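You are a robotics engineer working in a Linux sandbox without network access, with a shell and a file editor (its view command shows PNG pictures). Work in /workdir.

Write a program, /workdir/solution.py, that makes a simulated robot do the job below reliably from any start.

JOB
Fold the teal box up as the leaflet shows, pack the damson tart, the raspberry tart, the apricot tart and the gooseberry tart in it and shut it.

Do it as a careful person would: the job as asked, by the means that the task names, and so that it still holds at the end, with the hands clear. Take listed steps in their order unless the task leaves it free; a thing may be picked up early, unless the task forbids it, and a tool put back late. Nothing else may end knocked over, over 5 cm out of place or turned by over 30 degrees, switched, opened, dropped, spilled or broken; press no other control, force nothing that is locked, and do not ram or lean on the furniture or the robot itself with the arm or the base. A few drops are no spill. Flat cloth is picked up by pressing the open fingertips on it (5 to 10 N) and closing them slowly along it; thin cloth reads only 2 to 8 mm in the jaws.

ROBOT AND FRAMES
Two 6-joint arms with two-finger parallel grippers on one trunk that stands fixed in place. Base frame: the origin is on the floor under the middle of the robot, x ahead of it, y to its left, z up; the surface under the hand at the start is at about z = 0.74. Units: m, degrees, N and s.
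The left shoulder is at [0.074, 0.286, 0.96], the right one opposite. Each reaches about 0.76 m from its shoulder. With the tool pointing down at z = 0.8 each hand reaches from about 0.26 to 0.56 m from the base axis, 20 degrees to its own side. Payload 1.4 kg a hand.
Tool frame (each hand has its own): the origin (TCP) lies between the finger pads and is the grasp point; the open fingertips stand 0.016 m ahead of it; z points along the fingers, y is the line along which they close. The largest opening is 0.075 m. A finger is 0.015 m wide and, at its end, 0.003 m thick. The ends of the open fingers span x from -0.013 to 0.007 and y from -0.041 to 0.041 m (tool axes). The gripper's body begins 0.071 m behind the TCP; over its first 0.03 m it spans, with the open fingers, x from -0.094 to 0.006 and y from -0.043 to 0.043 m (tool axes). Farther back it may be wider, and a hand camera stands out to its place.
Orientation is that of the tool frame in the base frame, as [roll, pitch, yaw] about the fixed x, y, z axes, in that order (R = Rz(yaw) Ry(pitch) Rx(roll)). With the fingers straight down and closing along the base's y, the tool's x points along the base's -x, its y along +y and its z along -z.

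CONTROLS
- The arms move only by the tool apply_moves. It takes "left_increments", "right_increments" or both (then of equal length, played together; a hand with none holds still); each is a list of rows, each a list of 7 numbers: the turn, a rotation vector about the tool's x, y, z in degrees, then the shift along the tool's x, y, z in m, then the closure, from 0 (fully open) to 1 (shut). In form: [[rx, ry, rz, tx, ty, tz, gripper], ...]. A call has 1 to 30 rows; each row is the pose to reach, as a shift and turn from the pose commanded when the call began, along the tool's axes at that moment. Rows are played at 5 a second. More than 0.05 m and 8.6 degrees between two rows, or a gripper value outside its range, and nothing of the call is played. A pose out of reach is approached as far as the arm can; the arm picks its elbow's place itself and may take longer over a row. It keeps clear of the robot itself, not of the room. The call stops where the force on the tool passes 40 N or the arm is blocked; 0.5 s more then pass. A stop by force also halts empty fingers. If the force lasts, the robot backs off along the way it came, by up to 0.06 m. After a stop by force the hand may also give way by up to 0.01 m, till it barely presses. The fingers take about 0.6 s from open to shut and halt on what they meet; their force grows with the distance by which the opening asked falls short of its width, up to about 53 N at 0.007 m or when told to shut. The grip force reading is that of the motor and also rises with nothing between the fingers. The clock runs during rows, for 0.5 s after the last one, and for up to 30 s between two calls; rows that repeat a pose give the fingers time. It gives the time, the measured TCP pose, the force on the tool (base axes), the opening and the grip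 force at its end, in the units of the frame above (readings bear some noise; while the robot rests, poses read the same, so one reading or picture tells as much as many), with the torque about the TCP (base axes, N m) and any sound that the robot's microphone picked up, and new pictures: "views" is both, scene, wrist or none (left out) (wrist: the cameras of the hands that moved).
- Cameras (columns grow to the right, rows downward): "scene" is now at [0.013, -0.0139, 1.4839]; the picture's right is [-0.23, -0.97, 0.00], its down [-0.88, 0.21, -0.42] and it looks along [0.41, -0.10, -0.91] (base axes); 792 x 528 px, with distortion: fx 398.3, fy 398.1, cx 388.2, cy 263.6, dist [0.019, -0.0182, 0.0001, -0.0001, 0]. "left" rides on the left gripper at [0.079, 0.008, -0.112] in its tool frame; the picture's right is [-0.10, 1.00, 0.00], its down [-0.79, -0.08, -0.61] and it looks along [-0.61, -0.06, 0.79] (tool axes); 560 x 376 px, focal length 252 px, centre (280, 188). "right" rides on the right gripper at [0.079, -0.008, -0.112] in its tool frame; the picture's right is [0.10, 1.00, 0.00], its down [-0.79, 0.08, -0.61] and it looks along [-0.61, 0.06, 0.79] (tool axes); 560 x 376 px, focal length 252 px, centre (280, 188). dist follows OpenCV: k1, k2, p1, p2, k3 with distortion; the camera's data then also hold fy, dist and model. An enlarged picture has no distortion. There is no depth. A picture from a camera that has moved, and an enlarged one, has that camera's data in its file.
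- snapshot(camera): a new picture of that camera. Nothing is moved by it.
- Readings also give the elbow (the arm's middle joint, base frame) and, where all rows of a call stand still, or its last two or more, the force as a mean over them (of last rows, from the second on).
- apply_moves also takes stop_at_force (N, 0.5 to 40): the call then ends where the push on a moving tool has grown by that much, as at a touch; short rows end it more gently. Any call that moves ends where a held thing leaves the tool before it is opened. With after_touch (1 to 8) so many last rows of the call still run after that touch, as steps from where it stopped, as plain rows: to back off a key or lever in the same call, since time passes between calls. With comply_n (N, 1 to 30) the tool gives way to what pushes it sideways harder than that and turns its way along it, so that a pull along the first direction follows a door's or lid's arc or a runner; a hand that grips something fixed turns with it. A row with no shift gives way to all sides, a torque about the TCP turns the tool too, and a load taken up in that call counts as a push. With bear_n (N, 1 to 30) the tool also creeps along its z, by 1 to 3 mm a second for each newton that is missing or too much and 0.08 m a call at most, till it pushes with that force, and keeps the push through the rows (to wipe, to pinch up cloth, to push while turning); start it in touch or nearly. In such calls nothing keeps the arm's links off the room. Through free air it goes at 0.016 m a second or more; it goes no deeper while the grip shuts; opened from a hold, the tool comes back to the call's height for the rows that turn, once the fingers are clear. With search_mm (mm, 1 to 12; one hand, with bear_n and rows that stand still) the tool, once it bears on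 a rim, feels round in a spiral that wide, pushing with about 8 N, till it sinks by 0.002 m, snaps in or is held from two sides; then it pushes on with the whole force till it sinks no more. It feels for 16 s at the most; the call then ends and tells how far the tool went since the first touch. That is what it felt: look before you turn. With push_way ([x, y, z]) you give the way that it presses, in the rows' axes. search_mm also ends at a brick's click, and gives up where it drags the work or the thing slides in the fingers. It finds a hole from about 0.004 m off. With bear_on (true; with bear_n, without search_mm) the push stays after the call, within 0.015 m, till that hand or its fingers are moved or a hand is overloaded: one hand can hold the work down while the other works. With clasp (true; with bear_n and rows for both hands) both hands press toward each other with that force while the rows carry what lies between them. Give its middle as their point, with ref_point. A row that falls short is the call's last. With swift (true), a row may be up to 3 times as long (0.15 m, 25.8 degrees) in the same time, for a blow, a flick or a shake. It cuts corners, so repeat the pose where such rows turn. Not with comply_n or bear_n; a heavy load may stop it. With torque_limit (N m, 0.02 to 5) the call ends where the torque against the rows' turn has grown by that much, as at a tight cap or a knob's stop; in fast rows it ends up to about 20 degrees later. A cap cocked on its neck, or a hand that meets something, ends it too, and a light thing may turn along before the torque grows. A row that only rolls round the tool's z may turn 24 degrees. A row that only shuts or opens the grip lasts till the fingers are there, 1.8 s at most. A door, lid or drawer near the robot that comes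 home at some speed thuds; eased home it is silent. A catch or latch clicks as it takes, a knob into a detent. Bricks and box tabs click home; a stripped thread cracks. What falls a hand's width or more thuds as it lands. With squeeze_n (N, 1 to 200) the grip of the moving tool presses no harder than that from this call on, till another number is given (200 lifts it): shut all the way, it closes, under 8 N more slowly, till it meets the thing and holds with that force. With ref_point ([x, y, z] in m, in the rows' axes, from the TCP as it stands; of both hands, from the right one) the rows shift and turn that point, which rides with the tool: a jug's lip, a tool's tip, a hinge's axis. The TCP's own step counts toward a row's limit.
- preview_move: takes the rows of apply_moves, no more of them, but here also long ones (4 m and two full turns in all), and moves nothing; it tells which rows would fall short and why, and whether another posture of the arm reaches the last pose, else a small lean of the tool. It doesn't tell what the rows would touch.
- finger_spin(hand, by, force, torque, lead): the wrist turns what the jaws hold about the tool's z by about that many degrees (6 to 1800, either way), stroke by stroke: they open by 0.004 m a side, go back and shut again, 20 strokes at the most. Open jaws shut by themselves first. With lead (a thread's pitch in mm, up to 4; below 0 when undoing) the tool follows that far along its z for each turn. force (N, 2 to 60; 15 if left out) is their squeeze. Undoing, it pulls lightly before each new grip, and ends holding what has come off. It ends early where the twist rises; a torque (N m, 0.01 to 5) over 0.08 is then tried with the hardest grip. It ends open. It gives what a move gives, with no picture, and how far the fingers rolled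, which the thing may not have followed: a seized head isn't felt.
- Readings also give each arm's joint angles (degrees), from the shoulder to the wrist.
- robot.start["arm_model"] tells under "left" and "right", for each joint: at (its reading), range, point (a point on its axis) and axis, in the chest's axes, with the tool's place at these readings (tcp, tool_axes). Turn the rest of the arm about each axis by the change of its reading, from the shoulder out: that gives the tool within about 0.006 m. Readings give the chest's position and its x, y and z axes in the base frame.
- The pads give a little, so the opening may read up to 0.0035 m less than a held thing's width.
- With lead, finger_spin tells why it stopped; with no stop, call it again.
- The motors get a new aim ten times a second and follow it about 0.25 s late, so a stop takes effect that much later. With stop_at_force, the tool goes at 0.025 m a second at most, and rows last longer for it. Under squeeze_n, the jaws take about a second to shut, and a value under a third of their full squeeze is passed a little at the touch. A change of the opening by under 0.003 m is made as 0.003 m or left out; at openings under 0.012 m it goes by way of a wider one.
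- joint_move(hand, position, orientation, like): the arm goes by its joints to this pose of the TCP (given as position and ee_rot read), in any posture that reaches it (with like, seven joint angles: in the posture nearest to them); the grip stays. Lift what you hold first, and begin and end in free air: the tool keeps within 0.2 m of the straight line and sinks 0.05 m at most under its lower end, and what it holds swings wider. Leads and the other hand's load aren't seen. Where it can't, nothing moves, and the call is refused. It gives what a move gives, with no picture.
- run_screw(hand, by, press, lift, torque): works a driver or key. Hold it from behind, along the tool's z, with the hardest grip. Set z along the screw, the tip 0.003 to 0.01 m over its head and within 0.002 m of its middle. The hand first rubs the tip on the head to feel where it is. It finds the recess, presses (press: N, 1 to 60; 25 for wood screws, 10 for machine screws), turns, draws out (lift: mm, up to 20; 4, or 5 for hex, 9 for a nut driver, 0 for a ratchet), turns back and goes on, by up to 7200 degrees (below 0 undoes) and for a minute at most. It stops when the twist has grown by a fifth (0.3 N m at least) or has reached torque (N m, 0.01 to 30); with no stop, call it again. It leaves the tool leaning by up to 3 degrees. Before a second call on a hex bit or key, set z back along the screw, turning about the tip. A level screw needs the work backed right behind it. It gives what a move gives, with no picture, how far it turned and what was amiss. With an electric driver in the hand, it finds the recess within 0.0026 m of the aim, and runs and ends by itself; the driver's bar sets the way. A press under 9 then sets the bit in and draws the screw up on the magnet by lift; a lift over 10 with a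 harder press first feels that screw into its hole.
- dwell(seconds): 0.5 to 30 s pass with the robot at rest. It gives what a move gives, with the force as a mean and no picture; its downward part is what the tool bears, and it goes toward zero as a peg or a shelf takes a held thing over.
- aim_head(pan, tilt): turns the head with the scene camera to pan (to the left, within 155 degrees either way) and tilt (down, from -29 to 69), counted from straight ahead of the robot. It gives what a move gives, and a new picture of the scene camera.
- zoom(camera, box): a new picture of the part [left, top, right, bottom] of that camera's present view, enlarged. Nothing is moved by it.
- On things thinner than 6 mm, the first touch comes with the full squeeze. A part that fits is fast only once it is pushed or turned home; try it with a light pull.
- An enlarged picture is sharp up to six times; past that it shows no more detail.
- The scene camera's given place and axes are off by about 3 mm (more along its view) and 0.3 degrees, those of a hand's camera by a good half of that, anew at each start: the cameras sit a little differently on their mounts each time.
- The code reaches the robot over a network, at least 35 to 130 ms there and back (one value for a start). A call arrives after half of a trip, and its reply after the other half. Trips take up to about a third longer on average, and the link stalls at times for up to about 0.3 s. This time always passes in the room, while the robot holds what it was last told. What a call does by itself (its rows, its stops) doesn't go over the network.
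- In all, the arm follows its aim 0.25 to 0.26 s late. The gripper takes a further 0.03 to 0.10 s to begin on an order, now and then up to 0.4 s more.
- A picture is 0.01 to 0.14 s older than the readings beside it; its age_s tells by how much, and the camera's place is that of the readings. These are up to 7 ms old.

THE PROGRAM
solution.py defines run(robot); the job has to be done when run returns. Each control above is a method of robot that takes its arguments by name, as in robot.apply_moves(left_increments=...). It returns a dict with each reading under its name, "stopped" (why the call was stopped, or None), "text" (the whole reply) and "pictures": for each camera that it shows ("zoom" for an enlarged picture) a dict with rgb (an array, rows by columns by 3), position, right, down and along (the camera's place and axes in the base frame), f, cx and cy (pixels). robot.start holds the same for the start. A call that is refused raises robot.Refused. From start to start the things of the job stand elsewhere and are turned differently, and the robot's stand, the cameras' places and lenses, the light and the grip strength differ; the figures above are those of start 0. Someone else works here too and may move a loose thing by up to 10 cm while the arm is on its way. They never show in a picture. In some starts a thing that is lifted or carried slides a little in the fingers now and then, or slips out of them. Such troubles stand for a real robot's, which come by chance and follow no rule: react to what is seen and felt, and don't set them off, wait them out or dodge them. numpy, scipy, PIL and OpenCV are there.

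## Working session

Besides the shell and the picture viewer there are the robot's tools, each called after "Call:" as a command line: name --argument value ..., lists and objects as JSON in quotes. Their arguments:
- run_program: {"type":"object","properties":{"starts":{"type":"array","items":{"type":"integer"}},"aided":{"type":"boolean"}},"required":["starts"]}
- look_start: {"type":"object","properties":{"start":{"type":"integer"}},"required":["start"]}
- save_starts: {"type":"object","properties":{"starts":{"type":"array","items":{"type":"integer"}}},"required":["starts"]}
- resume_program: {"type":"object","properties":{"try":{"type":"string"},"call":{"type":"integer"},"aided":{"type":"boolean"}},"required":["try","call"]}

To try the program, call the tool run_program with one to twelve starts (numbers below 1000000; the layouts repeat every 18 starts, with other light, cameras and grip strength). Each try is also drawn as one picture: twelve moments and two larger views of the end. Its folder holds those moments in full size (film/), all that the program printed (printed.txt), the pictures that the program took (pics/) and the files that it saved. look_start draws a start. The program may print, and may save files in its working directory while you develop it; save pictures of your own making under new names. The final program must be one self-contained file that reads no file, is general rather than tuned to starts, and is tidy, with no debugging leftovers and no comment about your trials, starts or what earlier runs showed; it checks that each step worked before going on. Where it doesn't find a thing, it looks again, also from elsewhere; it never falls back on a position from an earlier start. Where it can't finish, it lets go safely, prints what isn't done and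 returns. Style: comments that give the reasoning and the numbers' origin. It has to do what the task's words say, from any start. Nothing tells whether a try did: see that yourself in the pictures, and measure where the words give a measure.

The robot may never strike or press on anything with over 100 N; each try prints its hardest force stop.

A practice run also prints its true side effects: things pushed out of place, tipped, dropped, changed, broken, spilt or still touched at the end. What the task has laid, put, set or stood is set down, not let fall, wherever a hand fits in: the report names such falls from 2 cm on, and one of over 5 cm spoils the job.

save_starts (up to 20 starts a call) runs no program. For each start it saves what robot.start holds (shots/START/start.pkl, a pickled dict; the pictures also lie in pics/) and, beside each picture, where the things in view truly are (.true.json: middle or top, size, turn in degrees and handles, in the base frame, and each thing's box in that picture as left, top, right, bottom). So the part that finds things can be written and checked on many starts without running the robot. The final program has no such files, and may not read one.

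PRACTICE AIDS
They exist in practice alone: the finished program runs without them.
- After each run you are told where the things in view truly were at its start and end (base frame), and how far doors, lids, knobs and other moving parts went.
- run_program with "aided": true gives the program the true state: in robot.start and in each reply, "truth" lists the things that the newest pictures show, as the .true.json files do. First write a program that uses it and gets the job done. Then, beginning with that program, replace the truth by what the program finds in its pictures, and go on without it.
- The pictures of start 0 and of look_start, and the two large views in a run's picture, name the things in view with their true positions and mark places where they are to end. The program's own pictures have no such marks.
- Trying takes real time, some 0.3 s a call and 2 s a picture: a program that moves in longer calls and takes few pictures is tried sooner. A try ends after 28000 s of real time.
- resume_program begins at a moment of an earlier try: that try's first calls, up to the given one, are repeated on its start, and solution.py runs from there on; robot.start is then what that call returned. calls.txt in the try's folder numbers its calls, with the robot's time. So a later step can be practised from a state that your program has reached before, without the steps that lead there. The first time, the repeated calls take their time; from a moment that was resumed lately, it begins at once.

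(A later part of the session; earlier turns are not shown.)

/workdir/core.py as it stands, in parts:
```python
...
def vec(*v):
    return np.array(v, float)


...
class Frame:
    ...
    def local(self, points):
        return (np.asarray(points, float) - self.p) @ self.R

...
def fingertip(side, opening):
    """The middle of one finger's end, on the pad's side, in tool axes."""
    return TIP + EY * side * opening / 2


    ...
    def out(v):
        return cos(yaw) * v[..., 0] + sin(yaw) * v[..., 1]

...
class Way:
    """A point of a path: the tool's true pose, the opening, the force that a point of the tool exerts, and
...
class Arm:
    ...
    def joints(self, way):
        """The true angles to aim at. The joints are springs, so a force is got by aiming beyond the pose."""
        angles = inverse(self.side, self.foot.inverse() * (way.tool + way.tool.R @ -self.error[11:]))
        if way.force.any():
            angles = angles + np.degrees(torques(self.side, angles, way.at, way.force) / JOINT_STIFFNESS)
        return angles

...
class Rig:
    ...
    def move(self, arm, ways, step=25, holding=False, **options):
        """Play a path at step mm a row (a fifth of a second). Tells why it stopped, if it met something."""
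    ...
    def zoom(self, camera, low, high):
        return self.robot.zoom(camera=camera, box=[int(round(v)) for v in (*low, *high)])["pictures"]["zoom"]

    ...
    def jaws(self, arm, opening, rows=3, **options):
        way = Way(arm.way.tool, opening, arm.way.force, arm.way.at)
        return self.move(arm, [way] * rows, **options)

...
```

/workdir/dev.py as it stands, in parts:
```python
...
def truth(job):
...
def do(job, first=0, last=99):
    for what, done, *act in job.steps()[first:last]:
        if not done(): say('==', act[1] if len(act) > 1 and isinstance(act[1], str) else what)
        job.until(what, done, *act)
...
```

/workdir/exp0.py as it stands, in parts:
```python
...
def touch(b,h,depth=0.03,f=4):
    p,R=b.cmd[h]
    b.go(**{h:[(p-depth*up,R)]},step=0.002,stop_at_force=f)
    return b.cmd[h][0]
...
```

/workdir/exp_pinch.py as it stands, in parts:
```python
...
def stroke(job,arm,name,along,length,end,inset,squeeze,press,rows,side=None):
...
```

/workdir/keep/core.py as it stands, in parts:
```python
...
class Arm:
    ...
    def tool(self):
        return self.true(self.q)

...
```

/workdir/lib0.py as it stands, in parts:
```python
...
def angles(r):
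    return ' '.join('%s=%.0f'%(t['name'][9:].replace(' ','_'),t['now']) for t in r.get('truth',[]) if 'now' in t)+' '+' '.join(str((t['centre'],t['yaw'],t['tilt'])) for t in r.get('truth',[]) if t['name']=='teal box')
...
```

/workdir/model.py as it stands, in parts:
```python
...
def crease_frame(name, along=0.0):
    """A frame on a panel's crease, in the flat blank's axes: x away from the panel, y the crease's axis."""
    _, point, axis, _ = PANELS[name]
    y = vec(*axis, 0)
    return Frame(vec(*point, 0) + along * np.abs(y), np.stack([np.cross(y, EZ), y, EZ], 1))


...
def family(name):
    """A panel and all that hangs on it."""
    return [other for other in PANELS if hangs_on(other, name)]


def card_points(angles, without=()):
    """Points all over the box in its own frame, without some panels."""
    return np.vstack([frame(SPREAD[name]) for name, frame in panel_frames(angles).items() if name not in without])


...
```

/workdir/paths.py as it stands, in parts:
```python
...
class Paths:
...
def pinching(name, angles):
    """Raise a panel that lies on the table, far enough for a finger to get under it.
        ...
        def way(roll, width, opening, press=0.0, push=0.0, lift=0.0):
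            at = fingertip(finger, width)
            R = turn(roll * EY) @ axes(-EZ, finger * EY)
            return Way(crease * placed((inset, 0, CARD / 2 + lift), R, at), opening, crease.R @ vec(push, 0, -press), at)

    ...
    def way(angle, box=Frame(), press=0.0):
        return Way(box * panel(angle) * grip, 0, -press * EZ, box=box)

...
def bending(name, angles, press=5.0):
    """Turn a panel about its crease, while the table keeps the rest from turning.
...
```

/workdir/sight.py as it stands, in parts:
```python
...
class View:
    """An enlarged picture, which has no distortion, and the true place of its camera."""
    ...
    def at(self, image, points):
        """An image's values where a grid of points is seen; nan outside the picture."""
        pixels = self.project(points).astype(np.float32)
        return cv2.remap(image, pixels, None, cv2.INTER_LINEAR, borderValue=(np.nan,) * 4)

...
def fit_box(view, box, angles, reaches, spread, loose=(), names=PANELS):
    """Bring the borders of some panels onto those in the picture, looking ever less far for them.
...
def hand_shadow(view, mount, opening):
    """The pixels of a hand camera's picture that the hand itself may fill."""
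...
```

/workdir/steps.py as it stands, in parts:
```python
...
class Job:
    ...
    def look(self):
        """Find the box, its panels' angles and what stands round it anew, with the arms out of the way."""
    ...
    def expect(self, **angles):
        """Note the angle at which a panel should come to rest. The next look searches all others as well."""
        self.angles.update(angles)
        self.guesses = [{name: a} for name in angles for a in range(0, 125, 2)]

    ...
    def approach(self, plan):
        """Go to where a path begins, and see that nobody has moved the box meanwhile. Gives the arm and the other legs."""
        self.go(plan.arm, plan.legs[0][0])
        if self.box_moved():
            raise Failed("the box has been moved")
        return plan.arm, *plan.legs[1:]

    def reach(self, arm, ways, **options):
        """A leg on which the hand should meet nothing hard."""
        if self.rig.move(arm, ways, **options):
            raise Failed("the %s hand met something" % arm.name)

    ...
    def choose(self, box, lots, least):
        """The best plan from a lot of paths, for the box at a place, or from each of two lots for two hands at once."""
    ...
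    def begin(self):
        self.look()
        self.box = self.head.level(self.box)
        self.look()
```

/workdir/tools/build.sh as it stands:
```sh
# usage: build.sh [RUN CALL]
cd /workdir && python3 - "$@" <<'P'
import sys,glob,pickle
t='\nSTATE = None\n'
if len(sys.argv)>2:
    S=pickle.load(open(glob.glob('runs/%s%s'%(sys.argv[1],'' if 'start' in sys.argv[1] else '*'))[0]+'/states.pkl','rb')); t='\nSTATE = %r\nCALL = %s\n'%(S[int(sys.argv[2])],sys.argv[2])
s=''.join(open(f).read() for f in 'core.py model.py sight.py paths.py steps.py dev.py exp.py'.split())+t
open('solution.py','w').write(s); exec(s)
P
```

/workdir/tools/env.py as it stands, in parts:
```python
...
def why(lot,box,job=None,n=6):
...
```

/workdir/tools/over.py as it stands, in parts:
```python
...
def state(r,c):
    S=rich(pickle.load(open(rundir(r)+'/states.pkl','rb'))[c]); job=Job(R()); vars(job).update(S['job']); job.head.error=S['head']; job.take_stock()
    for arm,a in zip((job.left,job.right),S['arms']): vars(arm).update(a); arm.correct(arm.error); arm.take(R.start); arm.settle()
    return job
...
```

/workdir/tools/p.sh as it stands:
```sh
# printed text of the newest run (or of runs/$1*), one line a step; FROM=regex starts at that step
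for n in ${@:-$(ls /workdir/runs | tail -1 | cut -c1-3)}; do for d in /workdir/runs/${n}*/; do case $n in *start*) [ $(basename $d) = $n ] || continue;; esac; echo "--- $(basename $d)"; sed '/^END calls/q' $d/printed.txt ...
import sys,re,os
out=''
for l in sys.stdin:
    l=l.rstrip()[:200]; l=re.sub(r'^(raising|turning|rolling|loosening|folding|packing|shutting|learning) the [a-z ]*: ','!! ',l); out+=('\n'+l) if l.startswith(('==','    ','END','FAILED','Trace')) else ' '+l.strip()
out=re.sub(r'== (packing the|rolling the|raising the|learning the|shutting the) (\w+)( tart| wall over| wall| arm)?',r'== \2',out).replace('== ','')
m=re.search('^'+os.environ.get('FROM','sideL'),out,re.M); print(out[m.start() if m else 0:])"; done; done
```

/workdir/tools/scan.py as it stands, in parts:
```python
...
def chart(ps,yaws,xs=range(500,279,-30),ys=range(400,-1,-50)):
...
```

```bash
cd /workdir && cat > exp.py <<'E'
def trial(job, name):
    plans = job.choose(job.box, [pinching(name, job.angles)], 1)
    if not plans: return print(name, 'no plan')
    plan, = plans; rig, (arm, press, touch, stroke, release, away) = job.rig, job.approach(plan)
    C = job.box * crease_frame(name); finger = np.sign(touch[0].at[1]); box = job.box; out = []
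    def tips(tool, frame=C): return np.array([frame.local(tool(fingertip(s, arm.opening))) for s in (finger, -finger)])[:, ::2].ravel()
    def note(tag): out.append('%s %s F%s o%.0f a%.0f' % (tag, ' '.join('%.1f' % v for v in tips(arm.tool)), (arm.force @ C.R).round().astype(int)[::2], arm.opening, truth(job)[1][name]))
    job.expect(**{name: 16.0}); job.angles[name] = 0.
    job.reach(arm, press, step=5, squeeze_n=17); note('P')
    rig.move(arm, touch * 2, step=8)
    rig.jaws(arm, 0, rows=1); note('J')
    view = View(rig.zoom(arm.name, (0, 0), (560, 376)), arm.tool * arm.mount); view.teal[hand_shadow(view, arm.mount, arm.opening)] = np.nan
    seen = fit_box(view, job.box, job.angles, (14, 8, 5, 3, 2, 1.5, 1.5), vec(30, 30, 15, 4, 4, 4))[0]
    out.append('cam ' + ' '.join('%.1f' % v for v in tips(arm.tool, seen * crease_frame(name))))
    job.head.view(job.box(card_points(job.angles)))
    rig.move(arm, [Way(way.tool, 0, way.force, way.at) for way in stroke + stroke[-1:]]); note('S')
    arm.way.opening = stroke[-1].opening
    rig.move(arm, release * 2, step=10)
    rig.move(arm, away, step=15)
    print('   ', name, 'f%d' % finger, arm.joints(touch[0]).round().astype(int), ' | '.join(out)); job.look()
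def main(job):
    job.begin(); do(job, 0, 1)
    for name in ('sideL', 'sideR', 'wingL', 'wingR'):
        for _ in range(2):
            if job.angles[name] < 6: trial(job, name)
E
sh tools/build.sh
```

```text
(no output)
```

Call:
run_program --starts '[42,47,40]' --aided true

```text
start 42: the program ran to its end; ended at 299 s after 142 calls; force stops 0; side effects: none; picture: runs/076_start42/film.png
truly, at the start (base frame, m): teal box middle [0.347, 0.221, 0.741], turned -36.0 degrees; damson tart middle [0.572, -0.27, 0.761], turned 91.0 degrees; teal box inside top [0.348, 0.222, 0.743], turned -36.0 degrees; raspberry tart middle [0.57, -0.186, 0.761], turned 114.0 degrees; apricot tart middle [0.482, -0.272, 0.761], turned 137.0 degrees; gooseberry tart middle [0.48, -0.188, 0.761], turned 160.0 degrees; teal box wall top middle [0.265, 0.109, 0.741], turned to -0.0 degrees (shut 90.0, open 0.0); teal box inner wall middle [0.249, 0.088, 0.741], turned to 0.0 degrees (shut 90.0, open 0.0); teal box front wall middle [0.282, 0.132, 0.741], turned to -0.0 degrees (shut 90.0, open 0.0); teal box right front ear middle [0.366, 0.068, 0.741], turned to -0.0 degrees (shut 90.0, open 0.0); teal box left front ear middle [0.195, 0.193, 0.741], turned to -0.0 degrees (shut 90.0, open 0.0); teal box right side middle [0.432, 0.158, 0.741], turned to 0.0 degrees (shut 90.0, open 0.0); teal box left side middle [0.262, 0.283, 0.741], turned to 0.0 degrees (shut 90.0, open 0.0); teal box back wall middle [0.413, 0.31, 0.741], turned to -0.0 degrees (shut 90.0, open 0.0); teal box right back ear middle [0.497, 0.247, 0.741], turned to 0.0 degrees (shut 90.0, open 0.0); teal box left back ear middle [0.327, 0.372, 0.741], turned to 0.0 degrees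 (shut 90.0, open 0.0)
truly, at the end (base frame, m): teal box middle [0.339, 0.238, 0.742], turned -29.0 degrees; damson tart middle [0.572, -0.27, 0.761], turned 91.0 degrees; teal box inside top [0.34, 0.239, 0.743], turned -29.0 degrees; raspberry tart middle [0.57, -0.186, 0.761], turned 114.0 degrees; apricot tart middle [0.482, -0.272, 0.761], turned 137.0 degrees; gooseberry tart middle [0.48, -0.188, 0.761], turned 160.0 degrees; teal box left lid wing middle [0.364, 0.475, 0.747], turned to 15.7 degrees (shut 90.0, open 0.0); teal box left back ear middle [0.301, 0.385, 0.742], turned to 0.0 degrees (shut 90.0, open 0.0); teal box lid middle [0.445, 0.426, 0.741], turned to 0.0 degrees (shut 90.0, open 0.0); teal box lid flap middle [0.494, 0.514, 0.742], turned to 0.1 degrees (shut 90.0, open 0.0); teal box left side middle [0.247, 0.289, 0.742], turned to 0.1 degrees (shut 90.0, open 0.0); teal box back wall middle [0.393, 0.334, 0.742], turned to -0.0 degrees (shut 90.0, open 0.0)
truly, parts that move: teal box wall top turns from 90 (shut) to 0 (open) degrees: -0 at the start, -0 to -0 on the way, -0 at the end; teal box inner wall turns from 90 (shut) to 0 (open) degrees: 0 at the start, 0 to 0 on the way, -0 at the end; teal box front wall turns from 90 (shut) to 0 (open) degrees: -0 at the start, -0 to 0.1 on the way, 0.1 at the end; teal box right front ear turns from 90 (shut) to 0 (open) degrees: -0 at the start, -0 to -0 on the way, 0 at the end; teal box left front ear turns from 90 (shut) to 0 (open) degrees: -0 at the start, -0 to -0 on the way, 0 at the end; teal box right side turns from 90 (shut) to 0 (open) degrees: 0 at the start, 0 to 15.2 on the way, 15.2 at the end; teal box left side turns from 90 (shut) to 0 (open) degrees: 0 at the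 start, 0 to 0.1 on the way, 0.1 at the end; teal box back wall turns from 90 (shut) to 0 (open) degrees: -0 at the start, -0.1 to -0 on the way, -0 at the end
































































































































































































































































































































































































































































































































































































































































































































































































































































































































































































































































































































































































































































































































































































































































































































































































































































































































































































































































































































































































































































































































































































































































































































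












































































































































































































































#142 s94 (336 239 -29)

start 47: the program ran to its end; ended at 257 s after 130 calls; force stops 0; side effects: none; picture: runs/076_start47/film.png
truly, at the start (base frame, m): teal box middle [0.344, 0.268, 0.741], turned -15.0 degrees; damson tart middle [0.503, -0.049, 0.761], turned -169.0 degrees; teal box inside top [0.345, 0.27, 0.743], turned -15.0 degrees; raspberry tart middle [0.421, -0.064, 0.761], turned -146.0 degrees; apricot tart middle [0.52, -0.137, 0.761], turned -123.0 degrees; gooseberry tart middle [0.437, -0.153, 0.761], turned -100.0 degrees; teal box front wall middle [0.316, 0.161, 0.741], turned to -0.0 degrees (shut 90.0, open 0.0); teal box wall top middle [0.309, 0.134, 0.741], turned to -0.0 degrees (shut 90.0, open 0.0); teal box right front ear middle [0.417, 0.132, 0.741], turned to -0.0 degrees (shut 90.0, open 0.0); teal box inner wall middle [0.302, 0.108, 0.741], turned to 0.0 degrees (shut 90.0, open 0.0); teal box right side middle [0.446, 0.241, 0.741], turned to 0.0 degrees (shut 90.0, open 0.0); teal box left front ear middle [0.213, 0.186, 0.741], turned to -0.0 degrees (shut 90.0, open 0.0); teal box left side middle [0.242, 0.295, 0.741], turned to 0.0 degrees (shut 90.0, open 0.0); teal box back wall middle [0.373, 0.375, 0.741], turned to -0.0 degrees (shut 90.0, open 0.0); teal box right back ear middle [0.474, 0.347, 0.741], turned to 0.0 degrees (shut 90.0, open 0.0); teal box left back ear middle [0.27, 0.402, 0.741], turned to 0.0 degrees (shut 90.0, open 0.0)
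truly, at the end (base frame, m): teal box middle [0.385, 0.257, 0.742], turned -15.0 degrees; damson tart middle [0.503, -0.049, 0.761], turned -169.0 degrees; teal box inside top [0.385, 0.258, 0.743], turned -15.0 degrees; raspberry tart middle [0.421, -0.064, 0.761], turned -146.0 degrees; apricot tart middle [0.52, -0.137, 0.761], turned -123.0 degrees; gooseberry tart middle [0.437, -0.153, 0.761], turned -100.0 degrees; teal box left lid wing middle [0.352, 0.493, 0.747], turned to 16.1 degrees (shut 90.0, open 0.0); teal box left back ear middle [0.313, 0.391, 0.747], turned to 0.4 degrees (shut 90.0, open 0.0); teal box lid flap middle [0.469, 0.563, 0.742], turned to 0.1 degrees (shut 90.0, open 0.0); wooden peg middle [0.3, -0.92, 0.748], turned -75.0 degrees; teal box lid middle [0.442, 0.465, 0.741], turned to 0.0 degrees (shut 90.0, open 0.0)
truly, parts that move: teal box front wall turns from 90 (shut) to 0 (open) degrees: -0 at the start, -0 to 0.2 on the way, 0.1 at the end; teal box wall top turns from 90 (shut) to 0 (open) degrees: -0 at the start, -0 to -0 on the way, -0 at the end; teal box right front ear turns from 90 (shut) to 0 (open) degrees: -0 at the start, -0 to -0 on the way, 0 at the end; teal box inner wall turns from 90 (shut) to 0 (open) degrees: 0 at the start, 0 to 0 on the way, -0 at the end; teal box right side turns from 90 (shut) to 0 (open) degrees: 0 at the start, 0 to 16 on the way, 16 at the end; teal box left front ear turns from 90 (shut) to 0 (open) degrees: -0 at the start, -0 to 0.2 on the way, 0.2 at the end; teal box left side turns from 90 (shut) to 0 (open) degrees: 0 at the start, -0.1 to 13.3 on the way, 13.3 at the end; teal box back wall turns from 90 (shut) to 0 (open) degrees: -0 at the start, -0.1 to -0 on the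 way, -0.1 at the end










































































































































































































































































































































































































































































































































































































































































































































































































































































































































































































































































































































































































































































































































































































































































































































































































































































































































































































































































































































































































































































































































































































































































































































































































































































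

























































































#130 s97 (382 254 -16) wingR=19

start 40: the program ran to its end; ended at 275 s after 131 calls; force stops 0; side effects: none; picture: runs/076_start40/film.png
truly, at the start (base frame, m): teal box middle [0.325, 0.297, 0.741], turned 14.0 degrees; damson tart middle [0.512, -0.078, 0.761], turned -174.0 degrees; teal box inside top [0.324, 0.298, 0.743], turned 14.0 degrees; raspberry tart middle [0.429, -0.087, 0.761], turned -151.0 degrees; apricot tart middle [0.522, -0.167, 0.761], turned -128.0 degrees; gooseberry tart middle [0.438, -0.176, 0.761], turned -105.0 degrees; teal box front wall middle [0.352, 0.189, 0.741], turned to -0.0 degrees (shut 90.0, open 0.0); teal box wall top middle [0.358, 0.163, 0.741], turned to -0.0 degrees (shut 90.0, open 0.0); teal box inner wall middle [0.365, 0.136, 0.741], turned to 0.0 degrees (shut 90.0, open 0.0); teal box left front ear middle [0.25, 0.162, 0.741], turned to -0.0 degrees (shut 90.0, open 0.0); teal box right front ear middle [0.454, 0.213, 0.741], turned to -0.0 degrees (shut 90.0, open 0.0); teal box left side middle [0.222, 0.271, 0.741], turned to 0.0 degrees (shut 90.0, open 0.0); teal box right side middle [0.427, 0.322, 0.741], turned to 0.0 degrees (shut 90.0, open 0.0); teal box back wall middle [0.298, 0.404, 0.741], turned to -0.0 degrees (shut 90.0, open 0.0); teal box left back ear middle [0.195, 0.378, 0.741], turned to 0.0 degrees (shut 90.0, open 0.0); teal box right back ear middle [0.4, 0.429, 0.741], turned to 0.0 degrees (shut 90.0, open 0.0)
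truly, at the end (base frame, m): teal box middle [0.333, 0.298, 0.742], turned 16.0 degrees; damson tart middle [0.512, -0.078, 0.761], turned -174.0 degrees; teal box inside top [0.333, 0.299, 0.743], turned 16.0 degrees; raspberry tart middle [0.429, -0.087, 0.761], turned -151.0 degrees; apricot tart middle [0.522, -0.167, 0.761], turned -128.0 degrees; gooseberry tart middle [0.438, -0.176, 0.761], turned -105.0 degrees; teal box lid flap middle [0.246, 0.603, 0.742], turned to 0.1 degrees (shut 90.0, open 0.0); teal box left lid wing middle [0.181, 0.482, 0.747], turned to 16.5 degrees (shut 90.0, open 0.0); teal box lid middle [0.273, 0.506, 0.741], turned to 0.0 degrees (shut 90.0, open 0.0); teal box right lid wing middle [0.364, 0.535, 0.747], turned to 17.3 degrees (shut 90.0, open 0.0); teal box left back ear middle [0.202, 0.375, 0.747], turned to 0.0 degrees (shut 90.0, open 0.0); teal box back wall middle [0.303, 0.404, 0.742], turned to -0.0 degrees (shut 90.0, open 0.0); teal box right back ear middle [0.403, 0.432, 0.748], turned to 0.0 degrees (shut 90.0, open 0.0); wooden peg middle [0.3, -0.92, 0.748], turned -75.0 degrees
truly, parts that move: teal box front wall turns from 90 (shut) to 0 (open) degrees: -0 at the start, -0 to 0.1 on the way, 0.1 at the end; teal box wall top turns from 90 (shut) to 0 (open) degrees: -0 at the start, -0 to -0 on the way, -0 at the end; teal box inner wall turns from 90 (shut) to 0 (open) degrees: 0 at the start, 0 to 0 on the way, -0 at the end; teal box left front ear turns from 90 (shut) to 0 (open) degrees: -0 at the start, -0 to -0 on the way, -0 at the end; teal box right front ear turns from 90 (shut) to 0 (open) degrees: -0 at the start, -0 to 0.3 on the way, 0.2 at the end; teal box left side turns from 90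 (shut) to 0 (open) degrees: 0 at the start, 0 to 12.2 on the way, 12.2 at the end; teal box right side turns from 90 (shut) to 0 (open) degrees: 0 at the start, 0 to 15.8 on the way, 15.8 at the end; teal box back wall turns from 90 (shut) to 0 (open) degrees: -0 at the start, -0.1 to 0.1 on the way, -0 at the end



































































































































































































































































































































































































































































































































































































































































































































































































































































































































































































































































































































































































































































































































































































































































































































































































































































































































































































































































































































































































































































































































































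

































































































































































































































































































































































































#131 s95 (332 297 16) wingR=18
```

```bash
cd /workdir; FROM=xx sh tools/p.sh 076
```

```text
--- 076_start40
 #8 s98 (324 296 14) #11 s97 (324 296 14)
left #53 s97 (324 296 14) #56 s97 (324 296 14)
    sideL f1 [ 34  19 145  13  88 -43] P 11.2 0.1 -63.8 -1.9 F[ 0 16] o75 a0 | J 9.1 0.5 -50.2 -2.0 F[-2 16] o59 a0 | cam 12.5 2.2 -46.9 -0.2 | S 29.5 1.0 6.8 11.2 F[-3 12] o25 a1 #73 s97 (333 298 15)
    sideL f1 [ 32  21 143  14  88 -43] P 7.1 -1.1 -64.6 -2.4 F[ 0 25] o72 a1 | J 8.6 0.4 -48.6 -1.4 F[-4 23] o57 a1 | cam 10.3 0.9 -47.0 -1.1 | S 8.9 0.7 -26.6 20.8 F[-3 16] o41 a12 #89 s95 (333 299 15) sideL=13
    sideR f1 [-11  44 104  40  96  94] P 14.0 -2.9 -57.1 -6.3 F[ 3 29] o71 a0 | J 18.5 -5.6 -41.1 -10.0 F[-4 29] o60 a0 | cam 13.4 3.2 -46.3 1.3 | S 17.2 -5.0 -21.0 17.0 F[-3 20] o44 a16 #103 s94 (330 298 15) sideR=16
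    wingL f-1 [-65  23 139  15  92  41] P 9.1 -1.1 -57.8 -3.1 F[ 2 22] o67 a0 | J 10.6 -0.7 -40.9 -3.4 F[-2 18] o52 a0 | cam 12.4 1.8 -39.1 -1.3 | S 9.7 -0.2 -25.5 19.8 F[-10  18] o40 a36 #117 s93 (335 298 14) wingL=18
    wingR f1 [-43  52  89  46  98  61] P 15.7 -3.3 -49.9 -6.7 F[ 4 29] o66 a0 | J 16.0 -4.8 -36.7 -8.6 F[-4 28] o53 a0 | cam 13.5 1.8 -39.2 -0.7 | S 10.4 -3.2 -21.3 14.4 F[-7 20] o36 a34 #131 s95 (332 297 16) wingR=18
END calls 131 real 433s
--- 076_start42
 #8 s97 (345 222 -36) #11 s93 (345 222 -36)
left #52 s93 (345 222 -36) #55 s93 (345 222 -36)
    sideL f-1 [-17  19 141  18  92  38] P 5.2 -4.0 -70.0 -4.1 F[ 0 22] o75 a0 | J 6.0 -2.8 -49.6 -4.2 F[-4 15] o56 a0 | cam 8.4 1.8 -47.1 0.6 | S 15.0 -2.3 15.0 -2.3 F[-6 10] o0 a0 #69 s92 (351 219 -36)
    sideL f-1 [ -6  12 150  15  93  49] P 1.2 -3.5 -70.4 -3.4 F[ 0 19] o72 a0 | J 1.8 -2.3 -49.4 -3.2 F[-1 14] o51 a0 | cam 4.4 3.3 -46.8 3.0 | S 15.7 -2.1 15.7 -2.1 F[-5 12] o0 a0 #83 s94 (363 215 -35)
    sideR f1 [15 48 94 45 97 69] P 12.0 -5.2 -59.1 -8.3 F[ 3 24] o71 a0 | J 15.8 -6.5 -44.8 -10.3 F[-4 25] o61 a0 | cam 15.4 5.3 -45.3 4.1 | S 19.5 -7.4 -7.9 6.6 F[-3 16] o31 a15 #99 s94 (357 221 -35) sideR=18
    wingL f-1 [-30  45  98  36  90  26] P 6.2 -7.3 -60.6 -8.3 F[ 0 26] o67 a0 | J 10.0 -5.6 -41.5 -7.8 F[-6 26] o52 a0 | cam 12.1 1.5 -39.4 -0.6 | S 18.3 -4.0 -22.3 17.6 F[-3 27] o46 a40 #113 s94 (357 221 -35) wingL=16
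    wingR f1 [-8 70 52 64 97 47] P 15.4 -4.1 -50.1 -7.0 F[ 7 30] o66 a-1 | J -15.5 -8.1 -28.3 -8.3 F[-4 28] o13 a-0 | cam -9.8 1.7 -22.6 1.7 | S 4.4 -7.3 4.4 -7.3 F[-7 16] o0 a0 #128 s94 (343 233 -32)
    wingR f1 [-14  71  50  65  97  44] P 11.4 -4.5 -52.2 -6.6 F[ 6 29] o64 a-0 | J -12.2 -7.6 -30.2 -7.9 F[-2 28] o18 a-0 | cam -6.2 1.3 -24.2 1.2 | S 3.7 -6.9 3.7 -6.9 F[-8 16] o0 a0 #142 s94 (336 239 -29)
END calls 142 real 475s
--- 076_start47
 #8 s99 (341 265 -15) #11 s98 (341 265 -15)
left #52 s98 (341 265 -15) #55 s97 (341 265 -15)
    sideL f1 [  -3   12  156   12   83 -109] P 11.1 0.6 -63.5 -2.0 F[ 4 12] o75 a-0 | J -5.9 1.3 -5.9 1.3 F[-2  7] o0 a-0 | cam -6.1 -18.7 -6.1 -18.7 | S 48.5 1.5 48.5 1.5 F[-3  7] o0 a0 #71 s98 (380 256 -15)
    sideL f1 [ 15  17 148  13  84 -90] P 1.4 -3.7 -70.9 -4.0 F[-4 26] o72 a0 | J 7.6 -0.3 -49.1 -2.5 F[-3 25] o57 a-0 | cam 10.0 2.8 -46.7 0.7 | S 8.6 -0.0 -26.6 20.7 F[ 0 14] o41 a13 #87 s96 (380 255 -14) sideL=13
    sideR f1 [ 3 57 81 50 97 78] P 15.1 -4.4 -55.7 -8.2 F[ 4 30] o71 a0 | J 17.8 -6.3 -41.8 -10.4 F[-7 28] o60 a0 | cam 13.0 1.9 -46.7 -0.1 | S 13.8 -6.2 -22.0 14.3 F[-4 23] o41 a16 #102 s97 (378 256 -15) sideR=17
    wingL f-1 [-39  44 104  31  91  37] P 6.1 -5.0 -59.9 -6.2 F[ 1 27] o66 a0 | J 9.0 -3.3 -41.5 -5.2 F[-6 29] o50 a0 | cam 11.0 2.0 -39.5 -0.5 | S 4.0 -1.3 -27.3 17.2 F[-9 21] o36 a34 #116 s97 (379 254 -15) wingL=16
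    wingR f1 [-19  77  41  69  97  55] P 16.7 -5.8 -48.9 -9.5 F[ 1 30] o66 a0 | J 17.6 -8.8 -37.6 -12.8 F[-7 28] o55 a0 | cam 16.0 1.4 -39.3 -1.2 | S 22.1 -10.2 -22.6 13.3 F[-4 31] o50 a47 #130 s97 (382 254 -16) wingR=19
END calls 130 real 406s
```

```bash
cd /workdir; cat > /tmp/t.py <<'E'
LIB=1
exec(open('tools/over.py').read())
for r,c in (('075_start0',494),('075_start40',511),('075_start43',531)):
    job=state(r,c); print({k:round(job.angles[k],1) for k in family('back')},job.table[0][0], job.signs[0][:,0].min(), job.boards[0][:,1].max())
A=dict(UP,wingR=86,back=28,lid=-1,wingL=15)
yaws=(-15,0,15,30,45,60); ys=range(360,59,-60); xs=range(540,299,-40)
chart([bending('wingL',A)],yaws,xs,ys)
chart([bending('wingL',dict(A,wingL=45))],yaws,xs,ys)
why(bending('wingL',A),L(420,200,20),n=5)
why(bending('wingL',A),L(440,200,35),n=5)
E
python3 /tmp/t.py
```

```text
{'back': 24.4, 'lid': 2.6, 'flap': -0.8, 'wingR': 87.0, 'wingL': 15.5} 120.0 520.0 -164.0
{'back': 25.2, 'lid': 3.2, 'flap': -0.7, 'wingR': 86.0, 'wingL': 14.9} 152.0 520.0 -32.0
{'back': 26.3, 'lid': 1.9, 'flap': -1.1, 'wingR': 86.1, 'wingL': 14.7} 260.0 692.0 -228.0
     yaw -15            | yaw 0              | yaw 15             | yaw 30             | yaw 45             | yaw 60            
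540    .  .  .  .  .  . |   .  .  .  .  .  . |   .  .  .  .  .  . |   .  .  .  .  .  0 |   .  . -2  1  5  5 |  -1  2  5  2  2  1
500    .  .  .  .  .  . |   .  .  .  .  .  . |   .  .  .  .  .  . |   .  .  .  . -2  0 |   .  .  .  0  5  1 |   0  .  .  .  .  .
460    .  .  .  .  .  . |   .  .  .  .  .  . |   .  .  .  .  .  . |   .  .  . -5 -1  2 |   . -6  .  .  .  . |   .  .  .  .  .  .
420    .  .  .  .  .  . |   .  .  .  .  .  . |   .  .  .  .  . -4 |   .  .  .  .  .  . |   .  .  .  .  .  . |   .  .  .  .  .  .
380   -3 -6  .  .  .  . |   .  .  .  .  .  . |   .  .  .  .  .  . |   .  .  .  .  .  . |   .  .  .  .  .  . |   .  .  .  .  .  .
340   -2  .  .  .  .  . |  -7  .  .  .  .  . |   .  .  .  .  .  . |   .  .  .  .  .  . |   .  .  .  .  .  . |   .  .  .  .  .  .
300    2  .  .  .  .  . |   .  .  .  .  .  . |   .  .  .  .  .  . |   .  .  .  .  .  . |   .  .  .  .  .  . |   .  .  .  .  .  .
     yaw -15            | yaw 0              | yaw 15             | yaw 30             | yaw 45             | yaw 60            
540    .  .  .  .  .  . |   .  .  .  .  .  . |   .  .  .  .  .  . |   .  .  .  .  .  1 |   .  . -1  2  6  6 |   0  2  5  3  2  2
500    .  .  .  .  .  . |   .  .  .  .  .  . |   .  .  .  .  .  . |   .  .  .  .  0  1 |   .  .  .  1  6  2 |   1  .  .  .  .  .
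460    .  .  .  .  .  . |   .  .  .  .  .  . |   .  .  .  .  .  . |   .  .  . -3  0  4 |   . -4  .  .  .  . |   .  .  .  .  .  .
420    .  .  .  .  .  . |   .  .  .  .  .  . |   .  .  .  .  . -2 |   .  .  .  .  .  . |   .  .  .  .  .  . |   .  .  .  .  .  .
380    0 -5  .  .  .  . |   .  .  .  .  .  . |   .  .  .  .  0  0 |   .  .  .  .  .  . |   .  .  .  .  .  . |   .  .  .  .  .  .
340    0 -3 -3 -6  .  . |  -3 -4 -3  .  .  . |  -3  .  .  .  .  . |   .  .  .  .  .  . |   .  .  .  .  .  . |   .  .  .  .  .  .
300   -3  .  .  .  .  . |   .  .  .  .  .  . |   .  .  .  .  .  . |   .  .  .  .  .  . |   .  .  .  .  .  . |   .  .  .  .  .  .
-3.9 5.5 left joint -3.9 14 [-19.  71.  73.  92.  89. -90.] clear 4.3 0 fore 24.1
-3.9 6.1 left joint -3.9 14 [-19.  71.  73.  92.  89. -90.] clear 12.5 0 fore 24.1
-4.1 4.5 left joint -4.1 14 [-15.  72.  72.  92.  86. -88.] clear 7.5 0 fore 24.0
-4.1 5.5 left joint -4.1 14 [-24.  71.  73.  92.  94.  89.] clear 1.4 1 fore 24.3
-4.1 5.1 left joint -4.1 14 [-15.  72.  72.  92.  86. -88.] clear 12.8 14 fore 24.0
-0.9 4.5 left joint 4.8 14 [-17.  65.  86.  83.  75. -81.] clear -0.9 8 fore 24.6
-0.9 5.1 left joint 4.8 14 [-17.  65.  86.  83.  75. -81.] clear -0.9 8 fore 24.6
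-0.9 6.1 left joint 5.9 14 [-21.  64.  89.  82.  78. -83.] clear -0.9 8 fore 24.8
-2.7 5.5 left joint 5.9 14 [-21.  64.  89.  82.  78. -83.] clear -2.7 1 fore 24.8
-5.3 3.9 left joint 4.8 14 [-17.  65.  86.  83.  75. -81.] clear -5.3 0 fore 24.6
```

```bash
cd /workdir && wc -l *.py
```

```text
    24 collect.py
   448 core.py
   120 dev.py
    25 exp.py
    15 exp0.py
    16 exp_lift.py
    38 exp_pinch.py
    84 lib0.py
    71 lib1.py
    14 main.py
   113 model.py
   419 paths.py
   415 sight.py
  2029 solution.py
   487 steps.py
    50 vis.py
  4368 total
Run 057/058 (start 25): fingertip drag works (lag 34mm). Pinch with g12 failed to yield crease, g16 ok -> try lateral push ff. Hand-cam probe: tip x exact under load (readings show -10), real tip ~1.7mm lower than TIP.
tools/build.sh [RUN CALL] embeds state for resume; tools/p.sh prints last run.
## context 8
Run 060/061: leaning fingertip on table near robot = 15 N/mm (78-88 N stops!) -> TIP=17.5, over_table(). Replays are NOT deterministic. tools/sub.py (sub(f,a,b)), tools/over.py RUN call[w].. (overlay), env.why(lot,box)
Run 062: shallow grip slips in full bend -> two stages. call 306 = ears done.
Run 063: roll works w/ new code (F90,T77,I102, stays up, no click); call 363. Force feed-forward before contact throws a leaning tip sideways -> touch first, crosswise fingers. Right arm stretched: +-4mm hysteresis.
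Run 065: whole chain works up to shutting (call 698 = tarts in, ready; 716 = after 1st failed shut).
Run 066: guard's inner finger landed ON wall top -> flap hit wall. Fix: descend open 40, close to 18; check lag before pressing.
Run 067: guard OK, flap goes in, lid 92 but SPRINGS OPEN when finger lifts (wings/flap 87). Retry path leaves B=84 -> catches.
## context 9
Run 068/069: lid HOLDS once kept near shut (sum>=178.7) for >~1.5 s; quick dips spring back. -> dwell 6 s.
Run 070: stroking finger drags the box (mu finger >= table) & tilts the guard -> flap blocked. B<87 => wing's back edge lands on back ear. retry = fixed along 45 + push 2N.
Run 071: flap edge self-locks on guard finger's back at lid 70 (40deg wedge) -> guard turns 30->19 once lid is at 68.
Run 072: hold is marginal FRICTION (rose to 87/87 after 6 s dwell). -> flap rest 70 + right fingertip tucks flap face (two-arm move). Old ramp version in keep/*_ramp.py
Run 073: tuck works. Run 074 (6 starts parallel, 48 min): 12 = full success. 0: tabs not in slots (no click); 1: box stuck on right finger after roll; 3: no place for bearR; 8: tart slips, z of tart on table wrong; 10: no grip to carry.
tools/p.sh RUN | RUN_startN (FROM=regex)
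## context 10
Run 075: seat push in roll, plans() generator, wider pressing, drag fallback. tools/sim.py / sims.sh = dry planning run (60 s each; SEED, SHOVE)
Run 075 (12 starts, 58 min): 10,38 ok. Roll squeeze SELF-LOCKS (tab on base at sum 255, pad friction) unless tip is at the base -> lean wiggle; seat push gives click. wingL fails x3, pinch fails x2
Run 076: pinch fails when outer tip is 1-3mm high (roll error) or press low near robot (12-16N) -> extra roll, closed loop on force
```

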